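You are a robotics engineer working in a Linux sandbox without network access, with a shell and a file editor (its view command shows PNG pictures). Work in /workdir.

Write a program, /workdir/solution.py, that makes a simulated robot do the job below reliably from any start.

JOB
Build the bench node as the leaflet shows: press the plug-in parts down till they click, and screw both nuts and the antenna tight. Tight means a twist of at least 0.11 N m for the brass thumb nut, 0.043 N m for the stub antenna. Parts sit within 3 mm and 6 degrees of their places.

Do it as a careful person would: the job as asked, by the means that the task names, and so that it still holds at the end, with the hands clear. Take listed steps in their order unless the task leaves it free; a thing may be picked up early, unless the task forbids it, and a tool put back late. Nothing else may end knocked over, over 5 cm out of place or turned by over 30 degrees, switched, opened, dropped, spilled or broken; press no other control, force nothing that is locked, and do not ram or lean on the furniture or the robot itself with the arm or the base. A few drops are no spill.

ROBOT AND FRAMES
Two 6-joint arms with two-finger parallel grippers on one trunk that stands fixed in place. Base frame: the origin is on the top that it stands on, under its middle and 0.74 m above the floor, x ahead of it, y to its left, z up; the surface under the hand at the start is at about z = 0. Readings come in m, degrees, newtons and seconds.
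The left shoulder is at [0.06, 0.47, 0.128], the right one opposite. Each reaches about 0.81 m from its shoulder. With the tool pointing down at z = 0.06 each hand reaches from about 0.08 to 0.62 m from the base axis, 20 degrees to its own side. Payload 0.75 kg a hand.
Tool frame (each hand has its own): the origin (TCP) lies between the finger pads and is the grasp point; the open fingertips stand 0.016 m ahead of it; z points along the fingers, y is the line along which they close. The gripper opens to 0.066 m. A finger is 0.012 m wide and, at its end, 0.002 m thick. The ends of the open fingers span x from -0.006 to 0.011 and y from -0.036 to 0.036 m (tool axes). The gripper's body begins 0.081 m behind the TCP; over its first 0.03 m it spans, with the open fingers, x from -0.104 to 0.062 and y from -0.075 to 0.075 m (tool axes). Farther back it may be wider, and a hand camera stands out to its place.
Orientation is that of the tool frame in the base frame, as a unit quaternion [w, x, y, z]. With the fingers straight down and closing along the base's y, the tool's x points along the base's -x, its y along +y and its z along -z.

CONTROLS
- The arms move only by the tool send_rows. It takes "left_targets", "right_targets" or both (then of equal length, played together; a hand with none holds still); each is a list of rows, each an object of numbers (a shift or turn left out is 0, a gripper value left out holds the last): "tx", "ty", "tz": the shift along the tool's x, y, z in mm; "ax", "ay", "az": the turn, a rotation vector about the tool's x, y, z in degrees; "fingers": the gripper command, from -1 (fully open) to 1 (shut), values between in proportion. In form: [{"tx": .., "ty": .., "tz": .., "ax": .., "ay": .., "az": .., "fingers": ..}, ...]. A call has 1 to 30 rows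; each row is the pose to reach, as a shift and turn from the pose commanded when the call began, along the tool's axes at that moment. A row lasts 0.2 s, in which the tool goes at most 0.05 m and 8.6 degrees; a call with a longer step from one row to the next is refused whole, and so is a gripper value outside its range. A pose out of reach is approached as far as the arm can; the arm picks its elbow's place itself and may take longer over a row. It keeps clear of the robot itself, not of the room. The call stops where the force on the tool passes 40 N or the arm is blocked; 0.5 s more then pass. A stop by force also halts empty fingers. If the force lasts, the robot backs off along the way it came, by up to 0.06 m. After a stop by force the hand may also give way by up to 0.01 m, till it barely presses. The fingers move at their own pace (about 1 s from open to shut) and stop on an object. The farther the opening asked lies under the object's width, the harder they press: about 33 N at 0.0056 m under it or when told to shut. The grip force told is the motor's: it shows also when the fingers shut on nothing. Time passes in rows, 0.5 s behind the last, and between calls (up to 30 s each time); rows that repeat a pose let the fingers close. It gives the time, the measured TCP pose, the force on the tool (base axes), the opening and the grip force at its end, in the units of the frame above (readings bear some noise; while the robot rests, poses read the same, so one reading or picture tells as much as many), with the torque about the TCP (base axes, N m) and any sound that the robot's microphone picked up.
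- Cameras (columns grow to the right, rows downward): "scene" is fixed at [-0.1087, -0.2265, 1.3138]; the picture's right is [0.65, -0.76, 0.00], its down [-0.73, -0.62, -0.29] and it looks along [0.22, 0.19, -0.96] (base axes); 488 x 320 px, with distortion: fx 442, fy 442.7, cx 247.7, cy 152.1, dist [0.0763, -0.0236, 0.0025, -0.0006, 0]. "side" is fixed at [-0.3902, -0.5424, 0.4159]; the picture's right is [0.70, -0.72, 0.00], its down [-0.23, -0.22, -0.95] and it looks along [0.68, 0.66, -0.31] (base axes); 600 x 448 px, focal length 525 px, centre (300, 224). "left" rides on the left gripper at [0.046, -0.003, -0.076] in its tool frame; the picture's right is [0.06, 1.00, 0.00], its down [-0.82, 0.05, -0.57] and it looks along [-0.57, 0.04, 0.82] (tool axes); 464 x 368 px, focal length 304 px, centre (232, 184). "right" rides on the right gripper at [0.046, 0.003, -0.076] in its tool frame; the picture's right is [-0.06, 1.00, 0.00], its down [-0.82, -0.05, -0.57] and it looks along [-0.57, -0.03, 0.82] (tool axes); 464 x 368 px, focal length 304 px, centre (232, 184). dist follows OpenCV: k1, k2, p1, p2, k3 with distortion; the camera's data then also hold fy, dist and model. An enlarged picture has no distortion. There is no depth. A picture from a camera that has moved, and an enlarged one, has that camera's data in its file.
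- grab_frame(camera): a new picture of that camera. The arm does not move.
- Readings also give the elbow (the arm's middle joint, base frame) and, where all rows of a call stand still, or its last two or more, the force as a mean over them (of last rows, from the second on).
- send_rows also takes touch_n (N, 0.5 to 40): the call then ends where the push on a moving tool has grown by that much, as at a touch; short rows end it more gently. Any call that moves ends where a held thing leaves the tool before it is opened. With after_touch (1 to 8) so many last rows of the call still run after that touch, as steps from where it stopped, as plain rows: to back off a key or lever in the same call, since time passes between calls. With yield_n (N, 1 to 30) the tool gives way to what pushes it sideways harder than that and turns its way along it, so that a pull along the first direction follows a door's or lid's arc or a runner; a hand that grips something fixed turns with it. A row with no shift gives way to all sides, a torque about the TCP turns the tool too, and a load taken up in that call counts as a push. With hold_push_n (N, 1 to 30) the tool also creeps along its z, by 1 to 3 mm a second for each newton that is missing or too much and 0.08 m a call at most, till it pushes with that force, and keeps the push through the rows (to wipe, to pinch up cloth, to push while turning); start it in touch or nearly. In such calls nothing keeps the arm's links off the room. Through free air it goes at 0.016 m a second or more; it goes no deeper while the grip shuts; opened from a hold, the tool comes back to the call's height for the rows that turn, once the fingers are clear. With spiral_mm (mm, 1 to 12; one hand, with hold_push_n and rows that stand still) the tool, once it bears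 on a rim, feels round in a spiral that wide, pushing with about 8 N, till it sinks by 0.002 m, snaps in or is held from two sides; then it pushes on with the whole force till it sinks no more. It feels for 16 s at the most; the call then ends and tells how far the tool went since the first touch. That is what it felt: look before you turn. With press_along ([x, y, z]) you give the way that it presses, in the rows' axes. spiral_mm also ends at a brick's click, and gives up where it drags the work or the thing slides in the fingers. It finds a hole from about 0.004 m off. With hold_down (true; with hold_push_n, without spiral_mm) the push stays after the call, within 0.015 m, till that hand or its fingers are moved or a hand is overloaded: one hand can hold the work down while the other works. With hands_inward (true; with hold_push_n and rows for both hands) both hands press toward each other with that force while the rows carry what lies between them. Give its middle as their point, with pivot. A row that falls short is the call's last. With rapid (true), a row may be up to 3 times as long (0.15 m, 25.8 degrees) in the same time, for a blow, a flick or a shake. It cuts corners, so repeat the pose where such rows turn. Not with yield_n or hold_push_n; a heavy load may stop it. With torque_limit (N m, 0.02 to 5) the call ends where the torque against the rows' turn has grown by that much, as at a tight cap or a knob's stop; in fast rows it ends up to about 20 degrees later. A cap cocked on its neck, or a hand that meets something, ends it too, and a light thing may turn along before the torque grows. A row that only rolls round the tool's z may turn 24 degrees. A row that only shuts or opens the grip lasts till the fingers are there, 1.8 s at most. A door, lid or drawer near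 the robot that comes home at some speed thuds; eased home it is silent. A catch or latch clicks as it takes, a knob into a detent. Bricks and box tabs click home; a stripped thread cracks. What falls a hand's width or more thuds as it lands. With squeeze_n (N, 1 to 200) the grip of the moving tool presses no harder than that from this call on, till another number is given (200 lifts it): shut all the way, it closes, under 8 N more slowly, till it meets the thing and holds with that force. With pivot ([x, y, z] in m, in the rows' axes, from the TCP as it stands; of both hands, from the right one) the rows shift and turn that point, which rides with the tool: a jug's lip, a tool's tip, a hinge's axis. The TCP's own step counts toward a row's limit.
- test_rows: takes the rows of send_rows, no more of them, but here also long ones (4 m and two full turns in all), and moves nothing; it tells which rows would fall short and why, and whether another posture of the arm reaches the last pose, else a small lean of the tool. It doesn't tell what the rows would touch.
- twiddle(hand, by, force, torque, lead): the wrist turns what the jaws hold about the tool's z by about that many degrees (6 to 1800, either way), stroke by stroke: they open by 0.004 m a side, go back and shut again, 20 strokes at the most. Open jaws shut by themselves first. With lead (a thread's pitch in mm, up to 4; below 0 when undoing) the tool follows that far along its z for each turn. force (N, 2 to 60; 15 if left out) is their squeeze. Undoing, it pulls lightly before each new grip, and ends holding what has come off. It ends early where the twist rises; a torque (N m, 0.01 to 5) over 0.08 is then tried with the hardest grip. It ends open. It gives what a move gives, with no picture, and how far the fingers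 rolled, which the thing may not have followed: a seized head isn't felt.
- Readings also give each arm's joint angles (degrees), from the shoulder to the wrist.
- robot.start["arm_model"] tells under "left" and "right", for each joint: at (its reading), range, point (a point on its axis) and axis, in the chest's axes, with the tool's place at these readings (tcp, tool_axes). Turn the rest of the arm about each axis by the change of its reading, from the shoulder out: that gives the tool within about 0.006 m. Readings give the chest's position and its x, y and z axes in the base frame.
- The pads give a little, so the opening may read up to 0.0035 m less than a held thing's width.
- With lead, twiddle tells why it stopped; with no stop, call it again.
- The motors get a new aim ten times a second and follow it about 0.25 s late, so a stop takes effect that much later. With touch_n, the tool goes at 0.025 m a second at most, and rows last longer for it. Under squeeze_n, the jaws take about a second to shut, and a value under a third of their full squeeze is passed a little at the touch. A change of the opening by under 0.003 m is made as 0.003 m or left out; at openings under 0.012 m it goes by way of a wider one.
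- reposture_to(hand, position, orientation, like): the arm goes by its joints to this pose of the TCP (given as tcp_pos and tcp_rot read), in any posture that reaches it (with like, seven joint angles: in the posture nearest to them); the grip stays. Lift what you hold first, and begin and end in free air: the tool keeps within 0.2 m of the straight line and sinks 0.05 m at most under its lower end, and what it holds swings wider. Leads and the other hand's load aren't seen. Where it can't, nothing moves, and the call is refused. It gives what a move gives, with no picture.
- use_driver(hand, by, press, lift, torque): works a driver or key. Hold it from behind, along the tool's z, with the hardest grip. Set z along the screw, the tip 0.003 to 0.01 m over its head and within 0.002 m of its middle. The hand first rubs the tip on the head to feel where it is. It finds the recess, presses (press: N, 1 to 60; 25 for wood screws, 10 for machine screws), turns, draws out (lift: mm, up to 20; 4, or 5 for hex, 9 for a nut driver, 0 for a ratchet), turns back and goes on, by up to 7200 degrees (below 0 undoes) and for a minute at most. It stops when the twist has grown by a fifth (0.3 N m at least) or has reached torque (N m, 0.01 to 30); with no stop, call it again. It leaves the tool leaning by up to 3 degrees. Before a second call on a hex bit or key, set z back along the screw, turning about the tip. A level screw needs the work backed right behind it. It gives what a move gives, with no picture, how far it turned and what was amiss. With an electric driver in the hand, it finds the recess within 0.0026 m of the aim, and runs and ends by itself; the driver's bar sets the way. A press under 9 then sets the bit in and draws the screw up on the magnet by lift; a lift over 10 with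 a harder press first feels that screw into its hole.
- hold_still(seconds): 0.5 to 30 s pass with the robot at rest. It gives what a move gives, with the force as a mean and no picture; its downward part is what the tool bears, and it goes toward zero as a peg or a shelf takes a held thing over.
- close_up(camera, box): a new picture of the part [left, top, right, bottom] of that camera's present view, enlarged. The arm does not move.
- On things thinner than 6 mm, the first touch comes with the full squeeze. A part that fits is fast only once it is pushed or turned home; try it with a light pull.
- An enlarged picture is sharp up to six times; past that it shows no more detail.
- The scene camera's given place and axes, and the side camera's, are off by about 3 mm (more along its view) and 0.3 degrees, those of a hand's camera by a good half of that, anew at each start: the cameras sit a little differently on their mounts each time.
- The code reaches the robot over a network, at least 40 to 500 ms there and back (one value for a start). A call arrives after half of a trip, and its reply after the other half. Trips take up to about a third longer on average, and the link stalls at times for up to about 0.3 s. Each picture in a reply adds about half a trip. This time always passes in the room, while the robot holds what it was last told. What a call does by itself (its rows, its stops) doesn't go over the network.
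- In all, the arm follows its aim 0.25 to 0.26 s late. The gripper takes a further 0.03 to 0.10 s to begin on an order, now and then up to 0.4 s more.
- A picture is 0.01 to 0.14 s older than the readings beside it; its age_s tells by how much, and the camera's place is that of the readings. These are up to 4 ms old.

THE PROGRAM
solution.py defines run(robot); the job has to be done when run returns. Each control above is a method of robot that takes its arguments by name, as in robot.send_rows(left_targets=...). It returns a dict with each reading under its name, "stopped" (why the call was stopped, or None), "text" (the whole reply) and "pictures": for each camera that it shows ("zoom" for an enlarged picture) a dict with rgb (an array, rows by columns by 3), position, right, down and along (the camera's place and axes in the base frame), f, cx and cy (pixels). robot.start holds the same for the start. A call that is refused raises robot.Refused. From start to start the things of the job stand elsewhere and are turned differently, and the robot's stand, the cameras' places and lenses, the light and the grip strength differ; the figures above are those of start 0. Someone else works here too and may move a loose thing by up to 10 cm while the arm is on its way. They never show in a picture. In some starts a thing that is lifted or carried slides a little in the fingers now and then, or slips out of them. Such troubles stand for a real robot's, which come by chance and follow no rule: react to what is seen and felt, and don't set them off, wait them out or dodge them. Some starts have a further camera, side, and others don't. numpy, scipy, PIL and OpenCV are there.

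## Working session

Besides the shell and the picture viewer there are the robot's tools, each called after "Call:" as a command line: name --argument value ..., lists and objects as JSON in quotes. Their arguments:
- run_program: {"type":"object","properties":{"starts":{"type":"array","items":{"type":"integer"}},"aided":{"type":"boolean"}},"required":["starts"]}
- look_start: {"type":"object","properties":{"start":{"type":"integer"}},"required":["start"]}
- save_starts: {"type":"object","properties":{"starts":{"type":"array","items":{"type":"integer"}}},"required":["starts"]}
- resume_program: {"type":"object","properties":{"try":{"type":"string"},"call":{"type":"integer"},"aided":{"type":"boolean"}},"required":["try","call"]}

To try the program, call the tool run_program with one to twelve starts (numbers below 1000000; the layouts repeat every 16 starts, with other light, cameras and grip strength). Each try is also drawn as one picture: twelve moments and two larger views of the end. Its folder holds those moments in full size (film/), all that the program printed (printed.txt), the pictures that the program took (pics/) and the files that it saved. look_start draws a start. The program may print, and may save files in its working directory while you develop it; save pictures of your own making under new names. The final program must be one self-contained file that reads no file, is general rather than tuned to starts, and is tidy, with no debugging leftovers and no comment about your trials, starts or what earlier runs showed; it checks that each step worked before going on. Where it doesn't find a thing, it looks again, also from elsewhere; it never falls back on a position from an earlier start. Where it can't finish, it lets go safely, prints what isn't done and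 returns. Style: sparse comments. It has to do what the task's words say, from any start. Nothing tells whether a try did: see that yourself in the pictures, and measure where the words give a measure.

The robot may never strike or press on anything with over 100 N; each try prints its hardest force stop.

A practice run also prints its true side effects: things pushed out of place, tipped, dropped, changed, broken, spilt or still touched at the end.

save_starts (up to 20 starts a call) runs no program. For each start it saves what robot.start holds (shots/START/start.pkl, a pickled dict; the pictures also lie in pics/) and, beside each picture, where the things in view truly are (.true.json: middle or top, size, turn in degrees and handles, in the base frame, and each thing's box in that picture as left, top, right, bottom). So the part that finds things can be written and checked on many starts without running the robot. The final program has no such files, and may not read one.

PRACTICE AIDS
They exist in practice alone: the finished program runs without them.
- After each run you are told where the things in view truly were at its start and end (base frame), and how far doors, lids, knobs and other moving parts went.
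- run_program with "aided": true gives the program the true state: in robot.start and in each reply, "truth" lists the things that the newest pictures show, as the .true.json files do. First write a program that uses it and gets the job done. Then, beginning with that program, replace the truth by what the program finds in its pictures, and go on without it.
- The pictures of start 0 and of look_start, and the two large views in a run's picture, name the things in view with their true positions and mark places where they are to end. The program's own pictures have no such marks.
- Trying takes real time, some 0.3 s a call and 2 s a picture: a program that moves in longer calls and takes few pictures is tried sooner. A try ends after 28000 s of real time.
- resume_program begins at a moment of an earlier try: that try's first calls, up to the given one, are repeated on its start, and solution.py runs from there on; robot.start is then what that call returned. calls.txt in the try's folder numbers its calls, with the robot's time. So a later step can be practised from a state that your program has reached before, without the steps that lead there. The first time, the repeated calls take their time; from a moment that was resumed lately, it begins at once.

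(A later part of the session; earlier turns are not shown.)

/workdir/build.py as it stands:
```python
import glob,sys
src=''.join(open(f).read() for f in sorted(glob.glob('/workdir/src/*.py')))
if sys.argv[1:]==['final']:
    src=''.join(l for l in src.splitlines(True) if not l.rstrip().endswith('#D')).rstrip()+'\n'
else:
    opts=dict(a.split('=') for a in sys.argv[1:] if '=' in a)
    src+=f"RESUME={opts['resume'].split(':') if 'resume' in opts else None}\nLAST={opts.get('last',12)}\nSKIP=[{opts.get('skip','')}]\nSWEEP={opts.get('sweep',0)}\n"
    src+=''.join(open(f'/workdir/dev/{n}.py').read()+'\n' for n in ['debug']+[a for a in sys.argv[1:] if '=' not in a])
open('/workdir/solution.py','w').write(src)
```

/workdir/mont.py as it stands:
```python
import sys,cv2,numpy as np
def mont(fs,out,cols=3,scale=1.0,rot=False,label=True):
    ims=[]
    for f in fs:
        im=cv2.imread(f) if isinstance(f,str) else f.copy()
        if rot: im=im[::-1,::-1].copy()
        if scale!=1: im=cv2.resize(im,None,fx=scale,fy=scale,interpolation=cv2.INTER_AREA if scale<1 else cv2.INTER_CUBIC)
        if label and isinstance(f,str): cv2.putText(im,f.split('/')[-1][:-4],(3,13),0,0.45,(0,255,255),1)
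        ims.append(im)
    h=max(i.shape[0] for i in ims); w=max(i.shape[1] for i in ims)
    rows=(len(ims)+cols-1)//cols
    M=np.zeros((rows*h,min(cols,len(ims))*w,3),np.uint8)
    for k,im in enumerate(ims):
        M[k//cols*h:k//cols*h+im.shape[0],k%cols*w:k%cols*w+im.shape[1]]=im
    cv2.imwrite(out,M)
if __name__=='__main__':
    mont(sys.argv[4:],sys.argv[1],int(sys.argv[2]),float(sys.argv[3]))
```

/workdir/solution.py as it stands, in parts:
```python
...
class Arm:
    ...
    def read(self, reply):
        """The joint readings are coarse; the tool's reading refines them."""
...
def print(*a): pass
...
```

```bash
cd /workdir && awk '/===== antenna/{p=1} p' runs/025_start6/log.txt | head -60 | cut -c1-190
```

```text
[883 1957s c223] ===== antenna
[885 1960s c223] #200 inspect antenna sup 0.94 len 91 d [ 0.05 -1.35 -0.23] [-0.47 -0.01  1.12]
[885 1960s c223] plan antenna right final True cost 0.00 0.07 lean 0.10 w 10.80
[888 1972s c223] #201 check antenna sup 0.76 len 99 d [-0.94  0.16 -0.33] [ 0.29  0.19 -0.14]
[890 1975s c223] #202 check antenna sup 0.72 len 106 d [ 0.46 -0.16  0.44] [ 0.34 -0.16 -0.64]
[891 1977s c223]    poise 0 [1.5  1.15] 4.22 0.97
[892 1980s c223]    poise 1 [-0.02 -0.14] 2.43 0.21
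[893 1982s c223] pick miss [0.53 0.04 0.28] force [-1.3 -1.4  0.2]
[894 1983s c223] gripped antenna 10.40 10.80 31.90 force [-1.22 -0.41  1.65] moved [0.54 0.05 0.35]
[896 1986s c223] #203 hold antenna sup 0.88 len 82 d [-0.43 -0.25 -0.19] [-1.44  0.22  0.  ]
[899 1998s c223] #204 hold antenna sup 0.79 len 82 d [-0.18  0.07  0.27] [ 0.84  0.07 -0.02]
[900 1998s c224] #205 check node sup 0.70 len 792 d [-0.04 -0.19  0.52] [ 0.21 -0.23 -0.24]
[903 2004s c224] #206 hold antenna sup 0.80 len 83 d [-0.14  0.03  0.22] [-0.05  0.13 -0.  ]
[904 2004s c224] #207 check node sup 0.73 len 710 d [ 0.21  0.11 -0.44] [-0.04  0.43  0.02]
[904 2004s c224]    poise 0 [1.8  1.19] 6.01 0.89
[905 2007s c224]    poise 1 [-0.    0.33] 1.15 0.37
[905 2007s c224] hover [0. 0.] [-0.18  0.01  1.15] [ 0.27 -0.23 -0.34] [1.  1.6 2.2]
[906 2009s c224] dip [-0.16  1.8  -2.96] [-2.4 -2.1  0.3]
[907 2009s c224] #208 hold antenna sup 0.85 len 84 d [-0.09 -0.02  0.19] [ 0.05  0.16 -0.01]
[908 2009s c225] #209 check node sup 0.66 len 607 d [ 0.13 -0.12 -0.32] [-0.13 -0.2  -0.21]
[908 2009s c225] dipped [-0.09  1.58 -3.03] [-2.4 -2.1  0.3]
[910 2025s c225] stroke  resisted False 109.41 [2.54 1.29 4.1 ] 10.40
[914 2032s c226] #210 check node sup 0.74 len 884 d [2.52 0.25 0.12] [0.16 0.41 0.55]
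[914 2032s c226] regrip 4.10 [ 2.09  0.24 -3.45]
[914 2032s c226]    poise 0 [2.41 0.73] 3.45 1.15
[915 2036s c226]    poise 1 [-0.16  0.06] 4.86 0.58
[917 2039s c226]   miss [-0.1   0.39  0.37] 0.00
[917 2039s c226] TROUBLE the fingers missed the antenna
[921 2046s c226] #211 check node sup 0.80 len 1054 d [ 0.21 -0.11  0.6 ] [ 0.11 -0.11  0.31]
[922 2046s c227] #212 check node sup 0.80 len 1030 d [0.06 0.1  0.25] [0.01 0.03 0.01]
[923 2046s c227] #213 height antenna sup 0.31 len 89 d [-0.    0.41  0.12] [ 1.24 -0.82 -0.02]
[923 2046s c227] TROUBLE the antenna is not on its seat
[925 2052s c228] #214 inspect antenna sup 0.53 len 61 d [-13.76  28.11 -45.12] [ 13.76 -12.67  67.64]
[927 2059s c229] #215 inspect antenna sup 0.59 len 146 d [-24.45   2.75 -55.17] [  74.55  -82.35 -101.9 ]
[928 2064s c229] sweep right 97.00 111.00
[933 2069s c230] sweep right 14.00 14.00
[937 2069s c234] sighted antenna 1.32 [ 295.47 -235.77    4.88]
[939 2077s c234] #216 inspect antenna sup 0.95 len 139 d [ 55.36 -40.6  -65.54] [ 93.36  -4.67 -37.04]
[939 2077s c235] plan antenna right final False cost 0.54 7.52 lean 1.65 w 10.80
[941 2083s c235] #217 check antenna sup 0.92 len 139 d [ 0.06 -0.01  0.48] [ 0.17 -0.1  -0.06]
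[943 2085s c235] #218 check antenna sup 0.87 len 138 d [0.13 0.18 0.63] [ 0.3  -0.18 -0.23]
[944 2088s c235]    poise 0 [1.2 1.4] 3.76 0.91
[945 2090s c235]    poise 1 [-0.38 -0.05] 2.72 0.12
[946 2092s c235] pick miss [-0.08  0.35  1.1 ] force [-0.3 -0.4  1.3]
[947 2094s c235] gripped antenna 9.90 10.80 31.90 force [-0.98 -0.88  1.43] moved [0.21 0.63 1.44]
[949 2097s c235] #219 hold antenna sup 0.94 len 113 d [ 0.04 -0.08  0.84] [ 0.01 -1.43 -0.28]
[951 2101s c235] #220 hold antenna sup 0.96 len 114 d [-0.05 -0.01  0.13] [ 0.02 -0.32  0.23]
[953 2106s c235] put [ 2.08  1.35 -0.25] [-0.9 -0.2  0.7]
[954 2108s c235] put [2.75 1.89 1.33] [0.4 0.5 4.5]
[955 2110s c235] put [2.79 1.92 1.37] [-1.7 -1.6  7.1]
[959 2117s c235] #221 check antenna sup 0.95 len 141 d [ 0.46 -0.32 -0.61] [ 0.12  0.22 -0.11]
[959 2117s c235] plan antenna right final False cost 1.27 3.58 lean 39.25 w 10.80
[962 2128s c236] #222 check antenna sup 0.96 len 138 d [-0.33 -0.16 -0.21] [ 0.17  0.3  -0.02]
[964 2131s c236] #223 check antenna sup 0.93 len 141 d [0.14 0.07 0.15] [ 0.38  0.68 -0.03]
[965 2133s c236]    poise 0 [1.93 0.99] 4.65 1.18
[966 2136s c236]    poise 1 [-0.41 -0.62] 3.15 0.41
[967 2138s c236] pick miss [-0.   -0.94  0.46] force [0.6 0.8 1. ]
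[968 2139s c236] gripped antenna 10.40 10.80 32.00 force [-0.21 -0.07  1.13] moved [ 0.28 -0.76  0.6 ]
[970 2142s c236] #224 hold antenna sup 0.95 len 117 d [-0.27 -0.11  0.5 ] [-0.27  2.32  0.32]
[972 2150s c236] #225 hold antenna sup 0.95 len 116 d [ 0.   -0.01 -0.  ] [ 0.04  0.68 -0.08]
```

```bash
cd /workdir && python3 mont.py /tmp/m.png 3 1.2 runs/025_start6/dbg/207_* runs/025_start6/dbg/208_* runs/025_start6/dbg/209_* runs/025_start6/dbg/210_* runs/025_start6/dbg/211_* runs/025_start6/dbg/213_* && for s in 0 4 7 8; do awk '/===== antenna/{p=1} p' runs/025_start$s/log.txt | grep -E "dipped|stroke|regrip" | cut -c1-120; done
```

```text
[790 1728s c192] dipped [-0.03  1.08 -3.12] [ 2.  -0.7  2. ]
[792 1742s c192] stroke  resisted False 95.99 [0.12 1.72 2.77] 10.40
[796 1749s c193] regrip 2.77 [-0.28  1.95 -2.54]
[803 1773s c193] stroke  resisted False 74.40 [-0.17  2.49  2.27] 10.10
[807 1780s c194] regrip 2.27 [ 1.08  1.87 -0.43]
[814 1805s c194] stroke  resisted False 77.17 [0.55 2.08 1.89] 10.40
[818 1812s c194] regrip 1.89 [0.79 1.09 0.34]
[824 1837s c194] stroke  resisted False 76.11 [0.53 2.37 1.25] 10.40
[828 1843s c195] regrip 1.25 [1.52 1.94 1.71]
[834 1867s c195] stroke  resisted False 77.17 [0.29 2.96 0.75] 10.10
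[838 1873s c196] regrip 0.75 [1.59 1.67 1.14]
[844 1890s c196] stroke  resisted True -82.40 [-0.13  0.39  0.79] 10.10
[848 1896s c196] regrip 0.79 [-1.26  1.03 -1.13]
[854 1910s c196] stroke snug resisted True -158.61 [ 0.09 -0.22  0.7 ] 10.40
[850 1997s c202] dipped [-0.12 -0.75 -2.94] [-1.9 -4.8 -0.8]
[852 2012s c202] stroke  resisted False 104.63 [-0.66  1.03  0.79] 10.40
[856 2019s c202] regrip 0.79 [-0.42 -1.01 -1.28]
[860 2036s c202] stroke  resisted False 75.20 [ 0.61 -0.4   0.26] 10.40
[864 2043s c203] regrip 0.26 [-0.44 -1.06  1.18]
[867 2060s c203] stroke  resisted False 75.70 [ 0.13 -1.06 -0.42] 10.40
[871 2068s c203] regrip 0 [-0.77 -1.6   1.56]
[878 2094s c204] stroke  resisted False 77.21 [-0.45 -0.83 -0.53] 10.40
[882 2101s c204] regrip 0 [-0.92 -0.88 -0.04]
[890 2123s c204] stroke  resisted True -71.89 [ 0.55 -0.42  0.01] 10.10
[894 2129s c205] regrip 0.01 [-0.37 -1.52 -0.21]
[905 2155s c205] stroke snug resisted True -150.02 [-0.64 -0.66 -0.92] 10.40
[916 1902s c227] dipped [ 0.99 -0.1  -4.19] [-0.2 -1.6  0.1]
[918 1916s c227] stroke  resisted False 106.00 [ 2.8   3.04 -0.22] 10.50
[922 1922s c227] regrip 0 [-1.49  0.58 -0.73]
[927 1943s c227] stroke  resisted False 78.03 [ 0.78  1.21 -0.6 ] 10.20
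[931 1950s c228] regrip 0 [-0.94  0.11  1.21]
[934 1967s c228] stroke  resisted False 75.41 [ 1.56  0.56 -0.72] 10.20
[938 1974s c228] regrip 0 [ 0.01 -0.6   1.43]
[942 1991s c228] stroke  resisted False 75.29 [ 0.46 -0.15 -0.53] 10.20
[946 1998s c229] regrip 0 [ 0.55 -0.08 -0.15]
[949 2008s c229] stroke  resisted True -49.18 [ 1.01  0.81 -0.41] 10.50
[953 2014s c230] regrip 0 [ 1.11 -1.08 -1.04]
[959 2028s c230] stroke snug resisted True -160.20 [-0.37 -0.05 -0.  ] 10.50
[803 1714s c187] dipped [ 0.85  0.02 -2.35] [-0.1  0.   0.4]
[805 1725s c187] stroke  resisted False 99.12 [2.81 0.27 1.44] 10.60
[809 1732s c188] regrip 1.44 [-0.5  -0.07 -1.86]
[815 1752s c188] stroke  resisted False 75.81 [-0.35 -0.43  0.46] 10.60
[819 1759s c189] regrip 0.46 [-1.56 -0.48  2.  ]
[827 1785s c189] stroke  resisted False 77.53 [ 1.1   0.13 -0.08] 10.60
[831 1792s c189] regrip 0 [-1.25  0.01  1.18]
[838 1817s c189] stroke  resisted False 75.51 [-0.19  0.32 -0.75] 10.30
[842 1824s c190] regrip 0 [-0.69 -0.61 -0.05]
[845 1841s c190] stroke  resisted False 75.91 [-0.06  0.2  -0.69] 10.30
[849 1847s c191] regrip 0 [-0.77 -1.08  0.  ]
[855 1862s c191] stroke  resisted True -91.40 [ 2.08  0.57 -0.08] 10.10
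[859 1868s c191] regrip 0 [ 1.56 -2.69 -1.07]
[866 1886s c191] stroke snug resisted True -145.89 [-0.79  0.54 -0.41] 10.30
```

View /tmp/m.png

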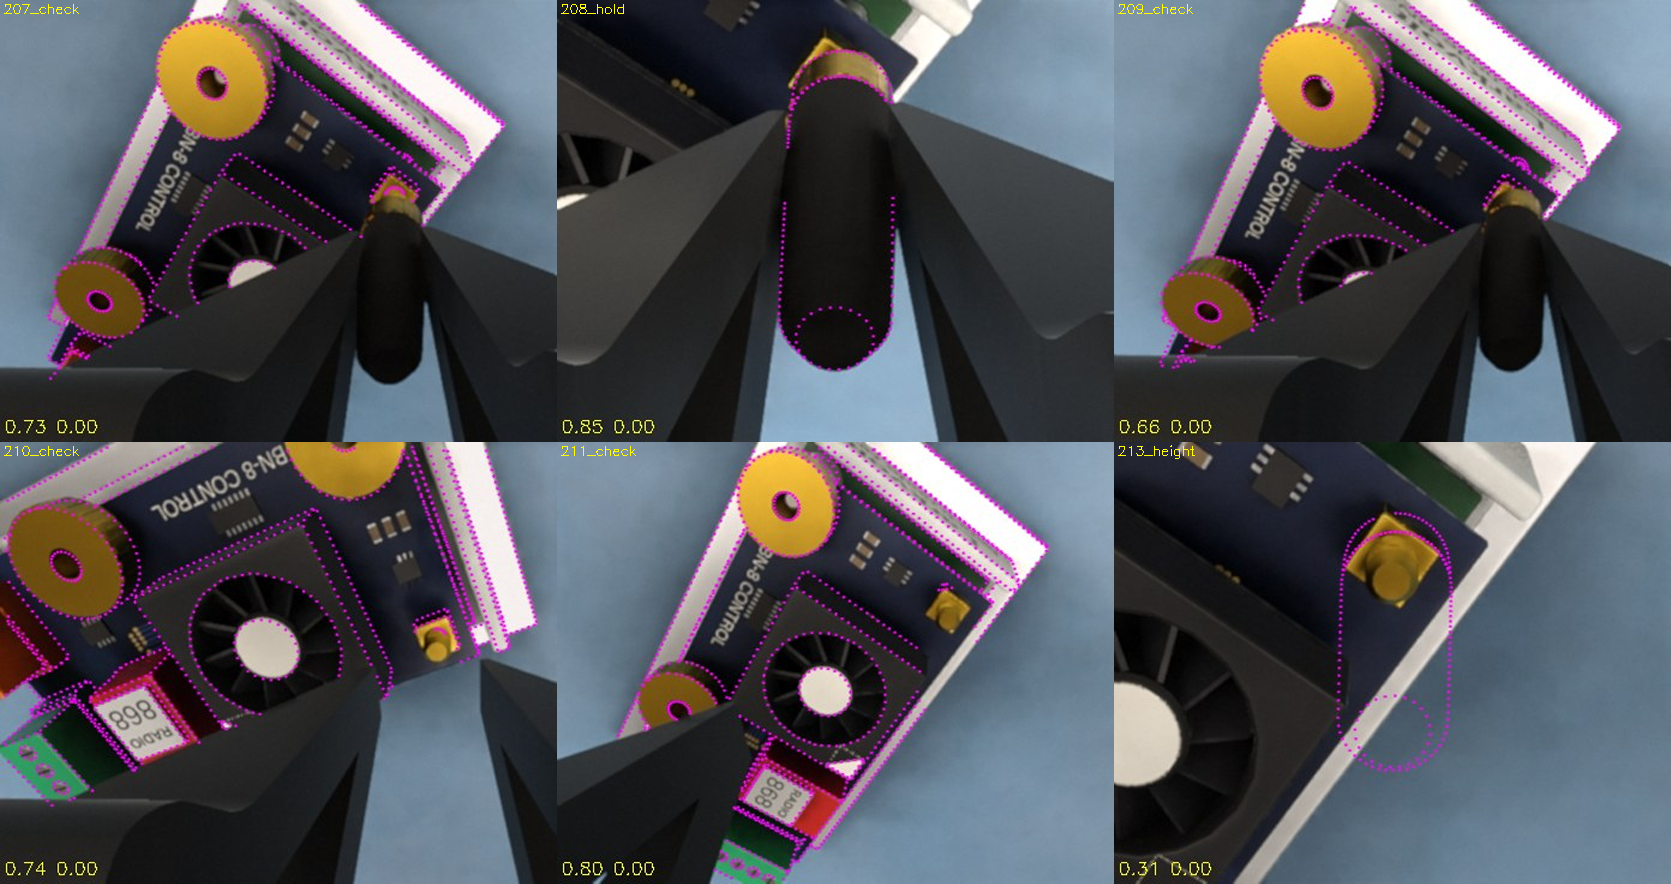

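```bash
cd /workdir && (python3 dev/dry.py 3:0 7:0 14:0 11:0 2>&1 | tail -5) && python3 build.py main && python3 -c "
import resource
exec(open('solution.py').read().split('RESUME=')[0]); print(resource.getrusage(0).ru_maxrss//1024)"; (nohup sh -c 'for i in $(seq 1 400); do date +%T; free -m | sed -n 2p; sleep 10; done' > /tmp/mem.txt 2>&1 &)
```

```text
3:0 8s [ 200. -180.] comp:Rr0.1/0.2 cool:lr0.0/0.1 spac:lr0.0/0.0 spac:r0.0/0.0 cont:r0.3/0.0 nut:r0.0/0.1 nut:r0.0/0.0 thre:rrr1.3/0.0 four:rr1.3/0.0 radi:r0.3/0.2 fan:r0.0/0.0 ante:r0.0/0.0
7:0 6s [ 215. -120.] comp:Rr0.0/0.2 cool:l0.1/0.7 spac:r0.0/0.0 spac:r0.0/0.0 cont:r0.6/0.8 nut:r0.0/0.0 nut:lr0.0/0.0 thre:rrr1.3/0.0 four:llr1.3/0.0 radi:r0.2/0.2 fan:r0.0/0.0 ante:r0.0/0.1
14:0 5s [210. -86.] comp:lr0.6/0.6 cool:l0.0/0.6 spac:r0.0/0.0 spac:r0.0/0.0 cont:l0.7/0.8 nut:r0.1/0.0 nut:lr1.1/0.0 thre:rr1.4/0.0 four:rr1.2/0.0 radi:rr0.4/0.0 fan:r0.0/0.0 ante:r0.0/0.1
11:0 9s [ 170. -180.] comp:Rr0.3/0.2 cool:r0.0/0.1 spac:rr0.8/0.0 spac:r0.0/0.1 cont:lr1.0/0.0 nut:r0.0/0.0 nut:rrr1.2/0.1 thre:rr1.1/0.1 four:rr1.1/0.0 radi:r0.0/0.2 fan:r0.0/0.1 ante:r0.0/0.1
124
```

Call:
run_program --starts '[17,19,21,25,26,27,28,29,30,31,18,16]'

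```text
start 17: the program ran to its end; ended at 1834 s after 940 calls; force stops 0; side effects: none; picture: runs/026_start17/film.png
truly, at the start (base frame, m): node chassis middle [0.254, -0.097, 0.021], turned 99.0 degrees; computer board middle [0.237, 0.062, 0.031], turned -70.0 degrees; controller board middle [0.11, 0.099, 0.008], turned -74.0 degrees; nylon spacer middle [0.332, 0.217, 0.01], turned -58.0 degrees; nylon spacer middle [0.131, -0.164, 0.01], turned 33.0 degrees; chip cooler middle [0.121, -0.05, 0.008], turned 50.0 degrees; brass thumb nut middle [0.265, -0.236, 0.008], turned 30.0 degrees; brass thumb nut middle [0.174, -0.201, 0.008], turned 111.0 degrees; four-pole plug middle [0.129, -0.12, 0.006], turned -163.0 degrees; three-pole plug middle [0.465, -0.243, 0.006], turned 24.0 degrees; radio module middle [0.169, -0.404, 0.01], turned 99.0 degrees; clip-in fan middle [0.414, 0.038, 0.01], turned -1.0 degrees; stub antenna middle [0.359, -0.26, 0.033], turned 96.0 degrees; board rest middle [0.335, 0.08, 0.011], turned -90.0 degrees; board rest middle [0.235, 0.067, 0.011], turned -70.0 degrees; peg block middle [0.351, -0.182, 0.008], turned -84.0 degrees
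truly, at the end (base frame, m): node chassis middle [0.254, -0.106, 0.021], turned 91.0 degrees; computer board middle [0.253, -0.106, 0.022], turned 91.0 degrees; controller board middle [0.253, -0.106, 0.032], turned 91.0 degrees; nylon spacer middle [0.277, -0.15, 0.025], turned 70.0 degrees; nylon spacer middle [0.276, -0.093, 0.025], turned 87.0 degrees; chip cooler middle [0.255, -0.122, 0.024], turned -89.0 degrees; brass thumb nut middle [0.276, -0.151, 0.044], turned 3.0 degrees; brass thumb nut middle [0.275, -0.093, 0.044], turned -32.0 degrees; four-pole plug middle [0.24, -0.062, 0.047], turned 92.0 degrees; three-pole plug middle [0.267, -0.061, 0.048], turned 92.0 degrees; radio module middle [0.24, -0.087, 0.046], turned 91.0 degrees; clip-in fan middle [0.249, -0.121, 0.046], turned 91.0 degrees; stub antenna middle [0.234, -0.151, 0.066], turned 168.0 degrees; knurled nut middle [0.235, 0.444, 0.019], turned 90.0 degrees; knurled nut middle [0.235, 0.396, 0.019], turned 90.0 degrees; grey fuse carrier middle [0.275, 0.52, 0.013], turned -84.0 degrees

start 19: the program ran to its end; ended at 1858 s after 938 calls; force stops 0; side effects: none; picture: runs/026_start19/film.png
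truly, at the start (base frame, m): node chassis middle [0.162, -0.159, 0.021], turned -84.0 degrees; computer board middle [0.262, 0.055, 0.031], turned -88.0 degrees; controller board middle [0.131, 0.005, 0.008], turned 126.0 degrees; nylon spacer middle [0.193, 0.187, 0.01], turned 146.0 degrees; nylon spacer middle [0.43, -0.248, 0.01], turned -127.0 degrees; chip cooler middle [0.414, 0.086, 0.008], turned -106.0 degrees; brass thumb nut middle [0.4, -0.059, 0.008], turned 155.0 degrees; brass thumb nut middle [0.265, -0.041, 0.008], turned 83.0 degrees; four-pole plug middle [0.402, 0.019, 0.006], turned 79.0 degrees; three-pole plug middle [0.31, -0.325, 0.006], turned 62.0 degrees; radio module middle [0.123, -0.311, 0.01], turned -108.0 degrees; clip-in fan middle [0.45, -0.091, 0.01], turned -8.0 degrees; stub antenna middle [0.348, -0.21, 0.033], turned 87.0 degrees; purple fuse carrier middle [0.33, 0.52, 0.013], turned -99.0 degrees; locking bar middle [0.315, 0.38, 0.006], turned -90.0 degrees; grey fuse carrier middle [0.275, 0.52, 0.013], turned -84.0 degrees
truly, at the end (base frame, m): node chassis middle [0.172, -0.19, 0.021], turned -77.0 degrees; computer board middle [0.172, -0.19, 0.022], turned -77.0 degrees; controller board middle [0.172, -0.19, 0.032], turned -77.0 degrees; nylon spacer middle [0.14, -0.15, 0.025], turned 144.0 degrees; nylon spacer middle [0.153, -0.207, 0.025], turned -126.0 degrees; chip cooler middle [0.167, -0.175, 0.024], turned -78.0 degrees; brass thumb nut middle [0.14, -0.151, 0.044], turned -146.0 degrees; brass thumb nut middle [0.153, -0.207, 0.044], turned -71.0 degrees; four-pole plug middle [0.194, -0.23, 0.047], turned -77.0 degrees; three-pole plug middle [0.167, -0.236, 0.047], turned -78.0 degrees; radio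 module middle [0.188, -0.206, 0.046], turned -77.0 degrees; clip-in fan middle [0.173, -0.174, 0.046], turned -78.0 degrees; stub antenna middle [0.181, -0.142, 0.066], turned 87.0 degrees; knurled nut middle [0.235, 0.444, 0.019], turned 90.0 degrees; knurled nut middle [0.235, 0.396, 0.019], turned 90.0 degrees; grey fuse carrier middle [0.275, 0.52, 0.013], turned -84.0 degrees

start 21: the program ran to its end; ended at 1652 s after 862 calls; force stops 1, the hardest at 40 N; side effects: none; picture: runs/026_start21/film.png
truly, at the start (base frame, m): node chassis middle [0.221, -0.033, 0.021], turned -95.0 degrees; computer board middle [0.246, 0.118, 0.031], turned -92.0 degrees; controller board middle [0.395, 0.267, 0.008], turned -143.0 degrees; nylon spacer middle [0.169, -0.284, 0.01], turned -69.0 degrees; nylon spacer middle [0.155, -0.186, 0.01], turned 134.0 degrees; chip cooler middle [0.285, 0.307, 0.008], turned -8.0 degrees; brass thumb nut middle [0.24, -0.216, 0.008], turned 167.0 degrees; brass thumb nut middle [0.364, -0.213, 0.008], turned -118.0 degrees; four-pole plug middle [0.103, -0.062, 0.006], turned -56.0 degrees; three-pole plug middle [0.415, -0.004, 0.006], turned -157.0 degrees; radio module middle [0.121, -0.149, 0.01], turned 87.0 degrees; clip-in fan middle [0.105, 0.022, 0.01], turned -176.0 degrees; stub antenna middle [0.354, -0.152, 0.033], turned 98.0 degrees; peg block middle [0.344, -0.074, 0.008], turned -82.0 degrees; board rest middle [0.246, 0.124, 0.011], turned -92.0 degrees; board rest middle [0.335, 0.13, 0.011], turned -90.0 degrees
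truly, at the end (base frame, m): node chassis middle [0.214, -0.041, 0.021], turned -96.0 degrees; computer board middle [0.214, -0.041, 0.022], turned -97.0 degrees; controller board middle [0.214, -0.04, 0.032], turned -97.0 degrees; nylon spacer middle [0.191, -0.051, 0.025], turned 163.0 degrees; nylon spacer middle [0.197, 0.007, 0.025], turned 113.0 degrees; chip cooler middle [0.213, -0.024, 0.024], turned 83.0 degrees; brass thumb nut middle [0.197, 0.007, 0.044], turned 55.0 degrees; brass thumb nut middle [0.191, -0.051, 0.044], turned -48.0 degrees; four-pole plug middle [0.221, -0.086, 0.047], turned -96.0 degrees; three-pole plug middle [0.193, -0.082, 0.047], turned -97.0 degrees; radio module middle [0.224, -0.061, 0.046], turned -97.0 degrees; clip-in fan middle [0.22, -0.026, 0.046], turned -97.0 degrees; stub antenna middle [0.239, 0.002, 0.066], turned -167.0 degrees; knurled nut middle [0.235, 0.446, 0.019], turned 90.0 degrees; knurled nut middle [0.235, 0.494, 0.019], turned 90.0 degrees; locking bar middle [0.315, 0.43, 0.006], turned -90.0 degrees

start 25: the program ran to its end; ended at 1481 s after 789 calls; force stops 0; side effects: none; picture: runs/026_start25/film.png
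truly, at the start (base frame, m): node chassis middle [0.259, -0.049, 0.021], turned -89.0 degrees; computer board middle [0.222, 0.173, 0.031], turned -124.0 degrees; controller board middle [0.435, 0.232, 0.008], turned -77.0 degrees; nylon spacer middle [0.259, -0.202, 0.01], turned -37.0 degrees; nylon spacer middle [0.442, -0.148, 0.01], turned 82.0 degrees; chip cooler middle [0.405, -0.023, 0.008], turned -171.0 degrees; brass thumb nut middle [0.255, 0.074, 0.008], turned 175.0 degrees; brass thumb nut middle [0.167, -0.196, 0.008], turned 116.0 degrees; four-pole plug middle [0.331, -0.21, 0.006], turned 65.0 degrees; three-pole plug middle [0.14, -0.073, 0.006], turned 102.0 degrees; radio module middle [0.181, -0.064, 0.01], turned 26.0 degrees; clip-in fan middle [0.396, -0.258, 0.01], turned 19.0 degrees; stub antenna middle [0.339, -0.15, 0.033], turned 90.0 degrees; board rest middle [0.335, 0.13, 0.011], turned -90.0 degrees; peg block middle [0.34, -0.072, 0.008], turned -90.0 degrees; board rest middle [0.225, 0.178, 0.011], turned -124.0 degrees
truly, at the end (base frame, m): node chassis middle [0.25, -0.047, 0.021], turned -94.0 degrees; computer board middle [0.25, -0.047, 0.022], turned -94.0 degrees; controller board middle [0.25, -0.047, 0.032], turned -95.0 degrees; nylon spacer middle [0.232, -0.001, 0.025], turned 128.0 degrees; nylon spacer middle [0.227, -0.058, 0.025], turned -140.0 degrees; chip cooler middle [0.249, -0.031, 0.024], turned 86.0 degrees; brass thumb nut middle [0.227, -0.058, 0.044], turned -15.0 degrees; brass thumb nut middle [0.231, 0.0, 0.044], turned 149.0 degrees; four-pole plug middle [0.26, -0.092, 0.047], turned -94.0 degrees; three-pole plug middle [0.232, -0.089, 0.048], turned -95.0 degrees; radio module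 middle [0.262, -0.067, 0.046], turned -94.0 degrees; clip-in fan middle [0.256, -0.032, 0.046], turned -95.0 degrees; stub antenna middle [0.274, -0.003, 0.066], turned 147.0 degrees; knurled nut middle [0.235, 0.446, 0.019], turned 90.0 degrees; knurled nut middle [0.235, 0.494, 0.019], turned 90.0 degrees; scrap tray middle [0.27, -0.465, 0.014], turned -90.0 degrees

start 26: the program ran to its end; ended at 619 s after 305 calls; force stops 1, the hardest at 60 N; side effects: none; picture: runs/026_start26/film.png
truly, at the start (base frame, m): node chassis middle [0.394, -0.319, 0.021], turned 108.0 degrees; computer board middle [0.172, 0.019, 0.031], turned -71.0 degrees; controller board middle [0.452, 0.018, 0.008], turned -99.0 degrees; nylon spacer middle [0.343, -0.09, 0.018], turned -134.0 degrees; nylon spacer middle [0.181, -0.285, 0.01], turned 160.0 degrees; chip cooler middle [0.262, -0.107, 0.008], turned 47.0 degrees; brass thumb nut middle [0.298, 0.232, 0.008], turned 142.0 degrees; brass thumb nut middle [0.206, -0.153, 0.008], turned 85.0 degrees; four-pole plug middle [0.149, -0.076, 0.006], turned 59.0 degrees; three-pole plug middle [0.451, -0.18, 0.006], turned -8.0 degrees; radio module middle [0.281, -0.379, 0.01], turned -50.0 degrees; clip-in fan middle [0.073, -0.298, 0.01], turned 104.0 degrees; stub antenna middle [0.332, -0.177, 0.033], turned 90.0 degrees; board rest middle [0.335, 0.08, 0.011], turned -90.0 degrees; board rest middle [0.17, 0.024, 0.011], turned -71.0 degrees; peg block middle [0.331, -0.099, 0.008], turned -90.0 degrees
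truly, at the end (base frame, m): node chassis middle [0.394, -0.319, 0.021], turned 108.0 degrees; computer board middle [0.393, -0.319, 0.022], turned 108.0 degrees; controller board middle [0.452, 0.018, 0.008], turned -99.0 degrees; nylon spacer middle [0.343, -0.09, 0.018], turned -134.0 degrees; nylon spacer middle [0.428, -0.355, 0.025], turned -119.0 degrees; chip cooler middle [0.4, -0.334, 0.024], turned -72.0 degrees; brass thumb nut middle [0.298, 0.232, 0.008], turned 142.0 degrees; brass thumb nut middle [0.206, -0.153, 0.008], turned 85.0 degrees; four-pole plug middle [0.149, -0.076, 0.006], turned 59.0 degrees; three-pole plug middle [0.451, -0.18, 0.006], turned -8.0 degrees; radio module middle [0.281, -0.379, 0.01], turned -50.0 degrees; clip-in fan middle [0.073, -0.298, 0.01], turned 104.0 degrees; stub antenna middle [0.332, -0.177, 0.033], turned 90.0 degrees; knurled nut middle [0.235, 0.444, 0.019], turned 90.0 degrees; knurled nut middle [0.235, 0.396, 0.019], turned 90.0 degrees; purple fuse carrier middle [0.331, 0.52, 0.013], turned -99.0 degrees

start 27: the program ran to its end; ended at 2054 s after 1041 calls; force stops 0; side effects: none; picture: runs/026_start27/film.png
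truly, at the start (base frame, m): node chassis middle [0.077, -0.2, 0.021], turned -100.0 degrees; computer board middle [0.25, -0.06, 0.031], turned -101.0 degrees; controller board middle [0.462, -0.015, 0.008], turned 55.0 degrees; nylon spacer middle [0.053, -0.065, 0.01], turned -177.0 degrees; nylon spacer middle [0.215, -0.223, 0.01], turned 90.0 degrees; chip cooler middle [0.284, -0.163, 0.008], turned 57.0 degrees; brass thumb nut middle [0.276, -0.227, 0.008], turned 45.0 degrees; brass thumb nut middle [0.373, -0.161, 0.009], turned 106.0 degrees; four-pole plug middle [0.246, -0.369, 0.006], turned -97.0 degrees; three-pole plug middle [0.284, -0.299, 0.006], turned -173.0 degrees; radio module middle [0.453, -0.135, 0.01], turned -45.0 degrees; clip-in fan middle [0.445, -0.232, 0.01], turned -147.0 degrees; stub antenna middle [0.357, -0.285, 0.033], turned 97.0 degrees; board rest middle [0.335, -0.02, 0.011], turned -90.0 degrees; board rest middle [0.251, -0.054, 0.011], turned -101.0 degrees; peg block middle [0.347, -0.207, 0.008], turned -83.0 degrees
truly, at the end (base frame, m): node chassis middle [0.232, 0.109, 0.021], turned -169.0 degrees; computer board middle [0.232, 0.109, 0.022], turned -169.0 degrees; controller board middle [0.232, 0.11, 0.032], turned -169.0 degrees; nylon spacer middle [0.272, 0.14, 0.025], turned 139.0 degrees; nylon spacer middle [0.215, 0.129, 0.025], turned 85.0 degrees; chip cooler middle [0.247, 0.114, 0.024], turned 11.0 degrees; brass thumb nut middle [0.272, 0.14, 0.044], turned -75.0 degrees; brass thumb nut middle [0.215, 0.128, 0.044], turned 132.0 degrees; four-pole plug middle [0.192, 0.089, 0.047], turned -169.0 degrees; three-pole plug middle [0.186, 0.116, 0.048], turned -168.0 degrees; radio module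 middle [0.216, 0.094, 0.046], turned -169.0 degrees; clip-in fan middle [0.248, 0.108, 0.046], turned -169.0 degrees; stub antenna middle [0.28, 0.099, 0.066], turned -64.0 degrees; grey fuse carrier middle [0.275, 0.42, 0.013], turned -84.0 degrees; purple fuse carrier middle [0.331, 0.42, 0.013], turned -99.0 degrees; orange fuse carrier middle [0.221, 0.42, 0.013], turned -87.0 degrees

start 28: the program ran to its end; ended at 2131 s after 1153 calls; force stops 0; side effects: none; picture: runs/026_start28/film.png
truly, at the start (base frame, m): node chassis middle [0.111, -0.254, 0.021], turned 0.0 degrees; computer board middle [0.244, -0.219, 0.031], turned -70.0 degrees; controller board middle [0.404, 0.041, 0.008], turned 143.0 degrees; nylon spacer middle [0.036, -0.11, 0.01], turned -48.0 degrees; nylon spacer middle [0.398, -0.365, 0.01], turned -159.0 degrees; chip cooler middle [0.262, -0.121, 0.008], turned 133.0 degrees; brass thumb nut middle [0.406, -0.163, 0.008], turned -82.0 degrees; brass thumb nut middle [0.402, -0.236, 0.008], turned 100.0 degrees; four-pole plug middle [0.295, -0.399, 0.006], turned 26.0 degrees; three-pole plug middle [0.298, -0.03, 0.006], turned 177.0 degrees; radio module middle [0.362, -0.228, 0.01], turned 83.0 degrees; clip-in fan middle [0.211, -0.459, 0.01], turned -174.0 degrees; stub antenna middle [0.349, -0.441, 0.033], turned 91.0 degrees; board rest middle [0.335, -0.12, 0.011], turned -90.0 degrees; locking bar middle [0.315, 0.18, 0.006], turned -90.0 degrees; knurled nut middle [0.235, 0.196, 0.019], turned 90.0 degrees
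truly, at the end (base frame, m): node chassis middle [0.221, -0.015, 0.021], turned 66.0 degrees; computer board middle [0.221, -0.015, 0.022], turned 65.0 degrees; controller board middle [0.221, -0.015, 0.032], turned 65.0 degrees; nylon spacer middle [0.222, -0.065, 0.025], turned 82.0 degrees; nylon spacer middle [0.246, -0.012, 0.025], turned -29.0 degrees; chip cooler middle [0.216, -0.031, 0.024], turned 65.0 degrees; brass thumb nut middle [0.246, -0.013, 0.044], turned -179.0 degrees; brass thumb nut middle [0.222, -0.066, 0.044], turned -26.0 degrees; four-pole plug middle [0.228, 0.03, 0.047], turned 65.0 degrees; three-pole plug middle [0.253, 0.019, 0.047], turned 65.0 degrees; radio module middle [0.217, 0.008, 0.046], turned 65.0 degrees; clip-in fan middle [0.21, -0.027, 0.046], turned 65.0 degrees; stub antenna middle [0.184, -0.048, 0.066], turned 3.0 degrees; peg block middle [0.347, -0.363, 0.008], turned -89.0 degrees; grey fuse carrier middle [0.275, 0.32, 0.013], turned -84.0 degrees; purple fuse carrier middle [0.331, 0.32, 0.013], turned -99.0 degrees

start 29: the program ran to its end; ended at 1704 s after 865 calls; force stops 0; side effects: none; picture: runs/026_start29/film.png
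truly, at the start (base frame, m): node chassis middle [0.124, -0.079, 0.021], turned -176.0 degrees; computer board middle [0.245, 0.092, 0.031], turned -77.0 degrees; controller board middle [0.411, 0.131, 0.008], turned 105.0 degrees; nylon spacer middle [0.065, -0.175, 0.01], turned 16.0 degrees; nylon spacer middle [0.396, -0.151, 0.01], turned -24.0 degrees; chip cooler middle [0.104, 0.088, 0.008], turned -80.0 degrees; brass thumb nut middle [0.371, -0.036, 0.008], turned -24.0 degrees; brass thumb nut middle [0.152, -0.296, 0.008], turned 131.0 degrees; four-pole plug middle [0.206, -0.161, 0.006], turned -59.0 degrees; three-pole plug middle [0.406, -0.252, 0.006], turned -116.0 degrees; radio module middle [0.424, -0.074, 0.01], turned -90.0 degrees; clip-in fan middle [0.126, -0.218, 0.01], turned -91.0 degrees; stub antenna middle [0.284, -0.214, 0.033], turned 88.0 degrees; purple fuse carrier middle [0.331, 0.52, 0.013], turned -99.0 degrees; scrap tray middle [0.27, -0.515, 0.014], turned -90.0 degrees; grey fuse carrier middle [0.275, 0.52, 0.013], turned -84.0 degrees
truly, at the end (base frame, m): node chassis middle [0.266, -0.326, 0.021], turned -178.0 degrees; computer board middle [0.265, -0.326, 0.022], turned -178.0 degrees; controller board middle [0.265, -0.326, 0.032], turned -178.0 degrees; nylon spacer middle [0.252, -0.304, 0.025], turned 84.0 degrees; nylon spacer middle [0.309, -0.302, 0.025], turned -157.0 degrees; chip cooler middle [0.281, -0.323, 0.024], turned 2.0 degrees; brass thumb nut middle [0.31, -0.302, 0.044], turned 177.0 degrees; brass thumb nut middle [0.252, -0.304, 0.044], turned -118.0 degrees; four-pole plug middle [0.221, -0.34, 0.047], turned 180.0 degrees; three-pole plug middle [0.221, -0.312, 0.048], turned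 -178.0 degrees; radio module middle [0.246, -0.339, 0.046], turned -178.0 degrees; clip-in fan middle [0.28, -0.33, 0.046], turned -178.0 degrees; stub antenna middle [0.311, -0.345, 0.066], turned 124.0 degrees; knurled nut middle [0.235, 0.444, 0.019], turned 90.0 degrees; knurled nut middle [0.235, 0.396, 0.019], turned 90.0 degrees; grey fuse carrier middle [0.275, 0.52, 0.013], turned -84.0 degrees

start 30: the program ran to its end; ended at 1831 s after 926 calls; force stops 0; side effects: none; picture: runs/026_start30/film.png
truly, at the start (base frame, m): node chassis middle [0.212, -0.087, 0.021], turned 66.0 degrees; computer board middle [0.127, 0.116, 0.031], turned -91.0 degrees; controller board middle [0.285, 0.246, 0.008], turned -174.0 degrees; nylon spacer middle [0.418, -0.093, 0.01], turned -28.0 degrees; nylon spacer middle [0.205, -0.243, 0.01], turned 60.0 degrees; chip cooler middle [0.173, 0.231, 0.008], turned -21.0 degrees; brass thumb nut middle [0.335, 0.0, 0.009], turned 179.0 degrees; brass thumb nut middle [0.149, -0.255, 0.008], turned 100.0 degrees; four-pole plug middle [0.283, -0.306, 0.006], turned -47.0 degrees; three-pole plug middle [0.421, -0.25, 0.006], turned -98.0 degrees; radio module middle [0.118, 0.019, 0.01], turned -124.0 degrees; clip-in fan middle [0.4, -0.172, 0.01], turned -30.0 degrees; stub antenna middle [0.328, -0.186, 0.033], turned 90.0 degrees; board rest middle [0.335, 0.13, 0.011], turned -90.0 degrees; peg block middle [0.328, -0.108, 0.008], turned -90.0 degrees; board rest middle [0.127, 0.121, 0.011], turned -91.0 degrees
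truly, at the end (base frame, m): node chassis middle [0.215, -0.096, 0.021], turned 60.0 degrees; computer board middle [0.215, -0.096, 0.022], turned 60.0 degrees; controller board middle [0.215, -0.096, 0.032], turned 60.0 degrees; nylon spacer middle [0.212, -0.146, 0.025], turned 57.0 degrees; nylon spacer middle [0.24, -0.096, 0.025], turned 49.0 degrees; chip cooler middle [0.208, -0.111, 0.024], turned 60.0 degrees; brass thumb nut middle [0.24, -0.096, 0.044], turned 173.0 degrees; brass thumb nut middle [0.211, -0.146, 0.044], turned -164.0 degrees; four-pole plug middle [0.226, -0.052, 0.048], turned 60.0 degrees; three-pole plug middle [0.25, -0.066, 0.047], turned 60.0 degrees; radio module middle [0.213, -0.073, 0.046], turned 60.0 degrees; clip-in fan middle [0.203, -0.107, 0.046], turned 60.0 degrees; stub antenna middle [0.175, -0.125, 0.066], turned 136.0 degrees; knurled nut middle [0.235, 0.446, 0.019], turned 90.0 degrees; locking bar middle [0.315, 0.43, 0.006], turned -90.0 degrees; scrap tray middle [0.271, -0.465, 0.014], turned -90.0 degrees

start 31: the program ran to its end; ended at 1816 s after 837 calls; force stops 0; side effects: none; picture: runs/026_start31/film.png
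truly, at the start (base frame, m): node chassis middle [0.151, -0.099, 0.021], turned 176.0 degrees; computer board middle [0.246, 0.098, 0.031], turned -75.0 degrees; controller board middle [0.361, 0.206, 0.008], turned 54.0 degrees; nylon spacer middle [0.353, -0.072, 0.01], turned -124.0 degrees; nylon spacer middle [0.252, -0.097, 0.01], turned -17.0 degrees; chip cooler middle [0.233, 0.26, 0.008], turned -17.0 degrees; brass thumb nut middle [0.213, -0.205, 0.008], turned -104.0 degrees; brass thumb nut middle [0.412, -0.038, 0.008], turned -122.0 degrees; four-pole plug middle [0.267, -0.4, 0.006], turned 0.0 degrees; three-pole plug middle [0.269, -0.189, 0.006], turned 30.0 degrees; radio module middle [0.439, -0.175, 0.01], turned 173.0 degrees; clip-in fan middle [0.167, -0.279, 0.01], turned -165.0 degrees; stub antenna middle [0.34, -0.285, 0.033], turned 96.0 degrees; purple fuse carrier middle [0.33, 0.52, 0.013], turned -99.0 degrees; grey fuse carrier middle [0.275, 0.52, 0.013], turned -84.0 degrees; locking bar middle [0.315, 0.38, 0.006], turned -90.0 degrees
truly, at the end (base frame, m): node chassis middle [0.243, -0.048, 0.021], turned 174.0 degrees; computer board middle [0.243, -0.048, 0.022], turned 174.0 degrees; controller board middle [0.244, -0.048, 0.032], turned 173.0 degrees; nylon spacer middle [0.233, -0.025, 0.025], turned 101.0 degrees; nylon spacer middle [0.29, -0.032, 0.025], turned 178.0 degrees; chip cooler middle [0.26, -0.047, 0.024], turned 174.0 degrees; brass thumb nut middle [0.29, -0.031, 0.044], turned -97.0 degrees; brass thumb nut middle [0.233, -0.025, 0.044], turned -67.0 degrees; four-pole plug middle [0.198, -0.056, 0.047], turned 174.0 degrees; three-pole plug middle [0.202, -0.028, 0.047], turned 173.0 degrees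; radio module middle [0.223, -0.059, 0.046], turned 174.0 degrees; clip-in fan middle [0.258, -0.055, 0.046], turned 173.0 degrees; stub antenna middle [0.286, -0.073, 0.066], turned -94.0 degrees; knurled nut middle [0.235, 0.444, 0.019], turned 90.0 degrees; knurled nut middle [0.235, 0.396, 0.019], turned 90.0 degrees; purple fuse carrier middle [0.33, 0.52, 0.013], turned -99.0 degrees

start 18: the program ran to its end; ended at 1757 s after 860 calls; force stops 0; side effects: none; picture: runs/026_start18/film.png
truly, at the start (base frame, m): node chassis middle [0.254, -0.03, 0.021], turned -99.0 degrees; computer board middle [0.257, 0.151, 0.031], turned -85.0 degrees; controller board middle [0.44, 0.207, 0.008], turned 61.0 degrees; nylon spacer middle [0.471, -0.045, 0.01], turned 163.0 degrees; nylon spacer middle [0.245, -0.164, 0.01], turned 32.0 degrees; chip cooler middle [0.064, 0.083, 0.008], turned 137.0 degrees; brass thumb nut middle [0.123, -0.09, 0.008], turned 107.0 degrees; brass thumb nut middle [0.373, -0.2, 0.008], turned 78.0 degrees; four-pole plug middle [0.309, -0.225, 0.006], turned -33.0 degrees; three-pole plug middle [0.137, -0.036, 0.006], turned 127.0 degrees; radio module middle [0.258, -0.261, 0.01], turned -112.0 degrees; clip-in fan middle [0.197, -0.153, 0.01], turned 166.0 degrees; stub antenna middle [0.379, -0.112, 0.033], turned 102.0 degrees; board rest middle [0.335, 0.13, 0.011], turned -90.0 degrees; board rest middle [0.256, 0.157, 0.011], turned -85.0 degrees; peg block middle [0.363, -0.036, 0.008], turned -78.0 degrees
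truly, at the end (base frame, m): node chassis middle [0.248, -0.044, 0.021], turned -100.0 degrees; computer board middle [0.247, -0.044, 0.022], turned -100.0 degrees; controller board middle [0.247, -0.044, 0.032], turned -100.0 degrees; nylon spacer middle [0.234, 0.004, 0.025], turned 60.0 degrees; nylon spacer middle [0.224, -0.053, 0.025], turned 128.0 degrees; chip cooler middle [0.248, -0.028, 0.024], turned 79.0 degrees; brass thumb nut middle [0.234, 0.004, 0.044], turned -49.0 degrees; brass thumb nut middle [0.224, -0.053, 0.044], turned 161.0 degrees; four-pole plug middle [0.252, -0.089, 0.047], turned -100.0 degrees; three-pole plug middle [0.224, -0.084, 0.047], turned -101.0 degrees; radio module middle [0.256, -0.065, 0.046], turned -100.0 degrees; clip-in fan middle [0.255, -0.03, 0.046], turned -101.0 degrees; stub antenna middle [0.275, -0.003, 0.066], turned -174.0 degrees; knurled nut middle [0.235, 0.446, 0.019], turned 90.0 degrees; knurled nut middle [0.235, 0.494, 0.019], turned 90.0 degrees; locking bar middle [0.315, 0.43, 0.006], turned -90.0 degrees

start 16: the program ran to its end; ended at 1777 s after 920 calls; force stops 0; side effects: none; picture: runs/026_start16/film.png
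truly, at the start (base frame, m): node chassis middle [0.186, 0.263, 0.021], turned 28.0 degrees; computer board middle [0.255, 0.019, 0.031], turned -84.0 degrees; controller board middle [0.345, 0.203, 0.008], turned -153.0 degrees; nylon spacer middle [0.194, -0.054, 0.01], turned -73.0 degrees; nylon spacer middle [0.262, 0.125, 0.01], turned -107.0 degrees; chip cooler middle [0.442, 0.116, 0.008], turned -161.0 degrees; brass thumb nut middle [0.257, -0.292, 0.008], turned 80.0 degrees; brass thumb nut middle [0.358, -0.102, 0.016], turned -81.0 degrees; four-pole plug middle [0.315, -0.246, 0.006], turned -124.0 degrees; three-pole plug middle [0.174, 0.061, 0.006], turned 102.0 degrees; radio module middle [0.423, -0.058, 0.01], turned 108.0 degrees; clip-in fan middle [0.271, -0.121, 0.01], turned 102.0 degrees; stub antenna middle [0.348, -0.184, 0.033], turned 88.0 degrees; peg block middle [0.35, -0.106, 0.008], turned -92.0 degrees; board rest middle [0.335, 0.08, 0.011], turned -90.0 degrees; board rest middle [0.255, 0.024, 0.011], turned -84.0 degrees
truly, at the end (base frame, m): node chassis middle [0.177, 0.275, 0.021], turned 16.0 degrees; computer board middle [0.179, 0.275, 0.022], turned 16.0 degrees; controller board middle [0.178, 0.275, 0.032], turned 16.0 degrees; nylon spacer middle [0.197, 0.257, 0.025], turned 171.0 degrees; nylon spacer middle [0.141, 0.242, 0.025], turned -97.0 degrees; chip cooler middle [0.163, 0.269, 0.024], turned -164.0 degrees; brass thumb nut middle [0.196, 0.258, 0.044], turned -17.0 degrees; brass thumb nut middle [0.14, 0.242, 0.044], turned -175.0 degrees; four-pole plug middle [0.217, 0.299, 0.048], turned 16.0 degrees; three-pole plug middle [0.224, 0.272, 0.047], turned 17.0 degrees; radio module middle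 [0.193, 0.292, 0.047], turned 16.0 degrees; clip-in fan middle [0.162, 0.275, 0.046], turned 16.0 degrees; stub antenna middle [0.129, 0.282, 0.066], turned -161.0 degrees; nut block middle [0.235, 0.42, 0.007], turned -90.0 degrees; purple fuse carrier middle [0.331, 0.52, 0.013], turned -99.0 degrees; locking bar middle [0.315, 0.38, 0.006], turned -90.0 degrees
```

```bash
cd /workdir; sort -k3 -n -r /tmp/mem.txt | grep Mem | sort -k3,3nr | head -2; for s in 16 17 18 19 21 25 26 27 28 29 30 31; do echo "== $s $(grep checkpoint runs/026_start$s/log.txt | tail -1 | sed 's/.*rss/rss/')"; grep -E "TROUBLE|CRASH|GAVE UP|ALL DONE" runs/026_start$s/log.txt | cut -c1-150 | head -12; done
```

```text
Mem:            3984        3432         210          13         586         552
Mem:            3984        3279         382          13         566         705
== 16 rss 506 282
[104 226s c44] TROUBLE stopped in row 9 (left hand): the held thing left the tool; the commanded pose is now the measured one
[659 1297s c85] TROUBLE the four-pole plug is not where it was
[918 1770s c111] ALL DONE
== 17 rss 512 286
[937 1822s c129] ALL DONE
== 18 rss 516 279
[134 288s c47] TROUBLE the cooler is not where it was
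[857 1745s c103] ALL DONE
== 19 rss 501 262
[935 1846s c112] ALL DONE
== 21 rss 509 306
[565 1093s c76] TROUBLE stopped in row 4 (right hand): the force on the tool passed its limit at 40 N (the readings are from after the stop); the comm
[859 1640s c96] ALL DONE
== 25 rss 512 271
[786 1470s c96] ALL DONE
== 26 rss 500 270
[201 388s c59] TROUBLE CRASH Traceback (most recent call last):
[207 402s c61] TROUBLE CRASH Traceback (most recent call last):
[211 412s c62] TROUBLE CRASH Traceback (most recent call last):
[215 420s c63] TROUBLE CRASH Traceback (most recent call last):
[220 436s c67] TROUBLE the spacer is not where it was
[227 455s c68] TROUBLE CRASH Traceback (most recent call last):
[231 462s c70] TROUBLE CRASH Traceback (most recent call last):
[235 471s c71] TROUBLE CRASH Traceback (most recent call last):
[245 494s c75] TROUBLE stopped in row 4 (left hand): the force on the tool passed its limit at 60 N (the readings are from after the stop); the comman
[251 507s c76] TROUBLE CRASH Traceback (most recent call last):
[255 514s c78] TROUBLE CRASH Traceback (most recent call last):
[259 523s c79] TROUBLE CRASH Traceback (most recent call last):
== 27 rss 527 284
[135 281s c42] TROUBLE the computer board sits badly in the fingers
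[1039 2046s c110] ALL DONE
== 28 rss 498 289
[182 349s c49] TROUBLE the cooler is not where it was
[801 1522s c101] TROUBLE the four-pole plug found no way into its seat
[1150 2120s c135] ALL DONE
== 29 rss 524 304
[862 1692s c96] ALL DONE
== 30 rss 538 296
[119 242s c36] TROUBLE the computer board is not where it was
[923 1819s c101] ALL DONE
== 31 rss 554 317
[834 1804s c87] ALL DONE
```

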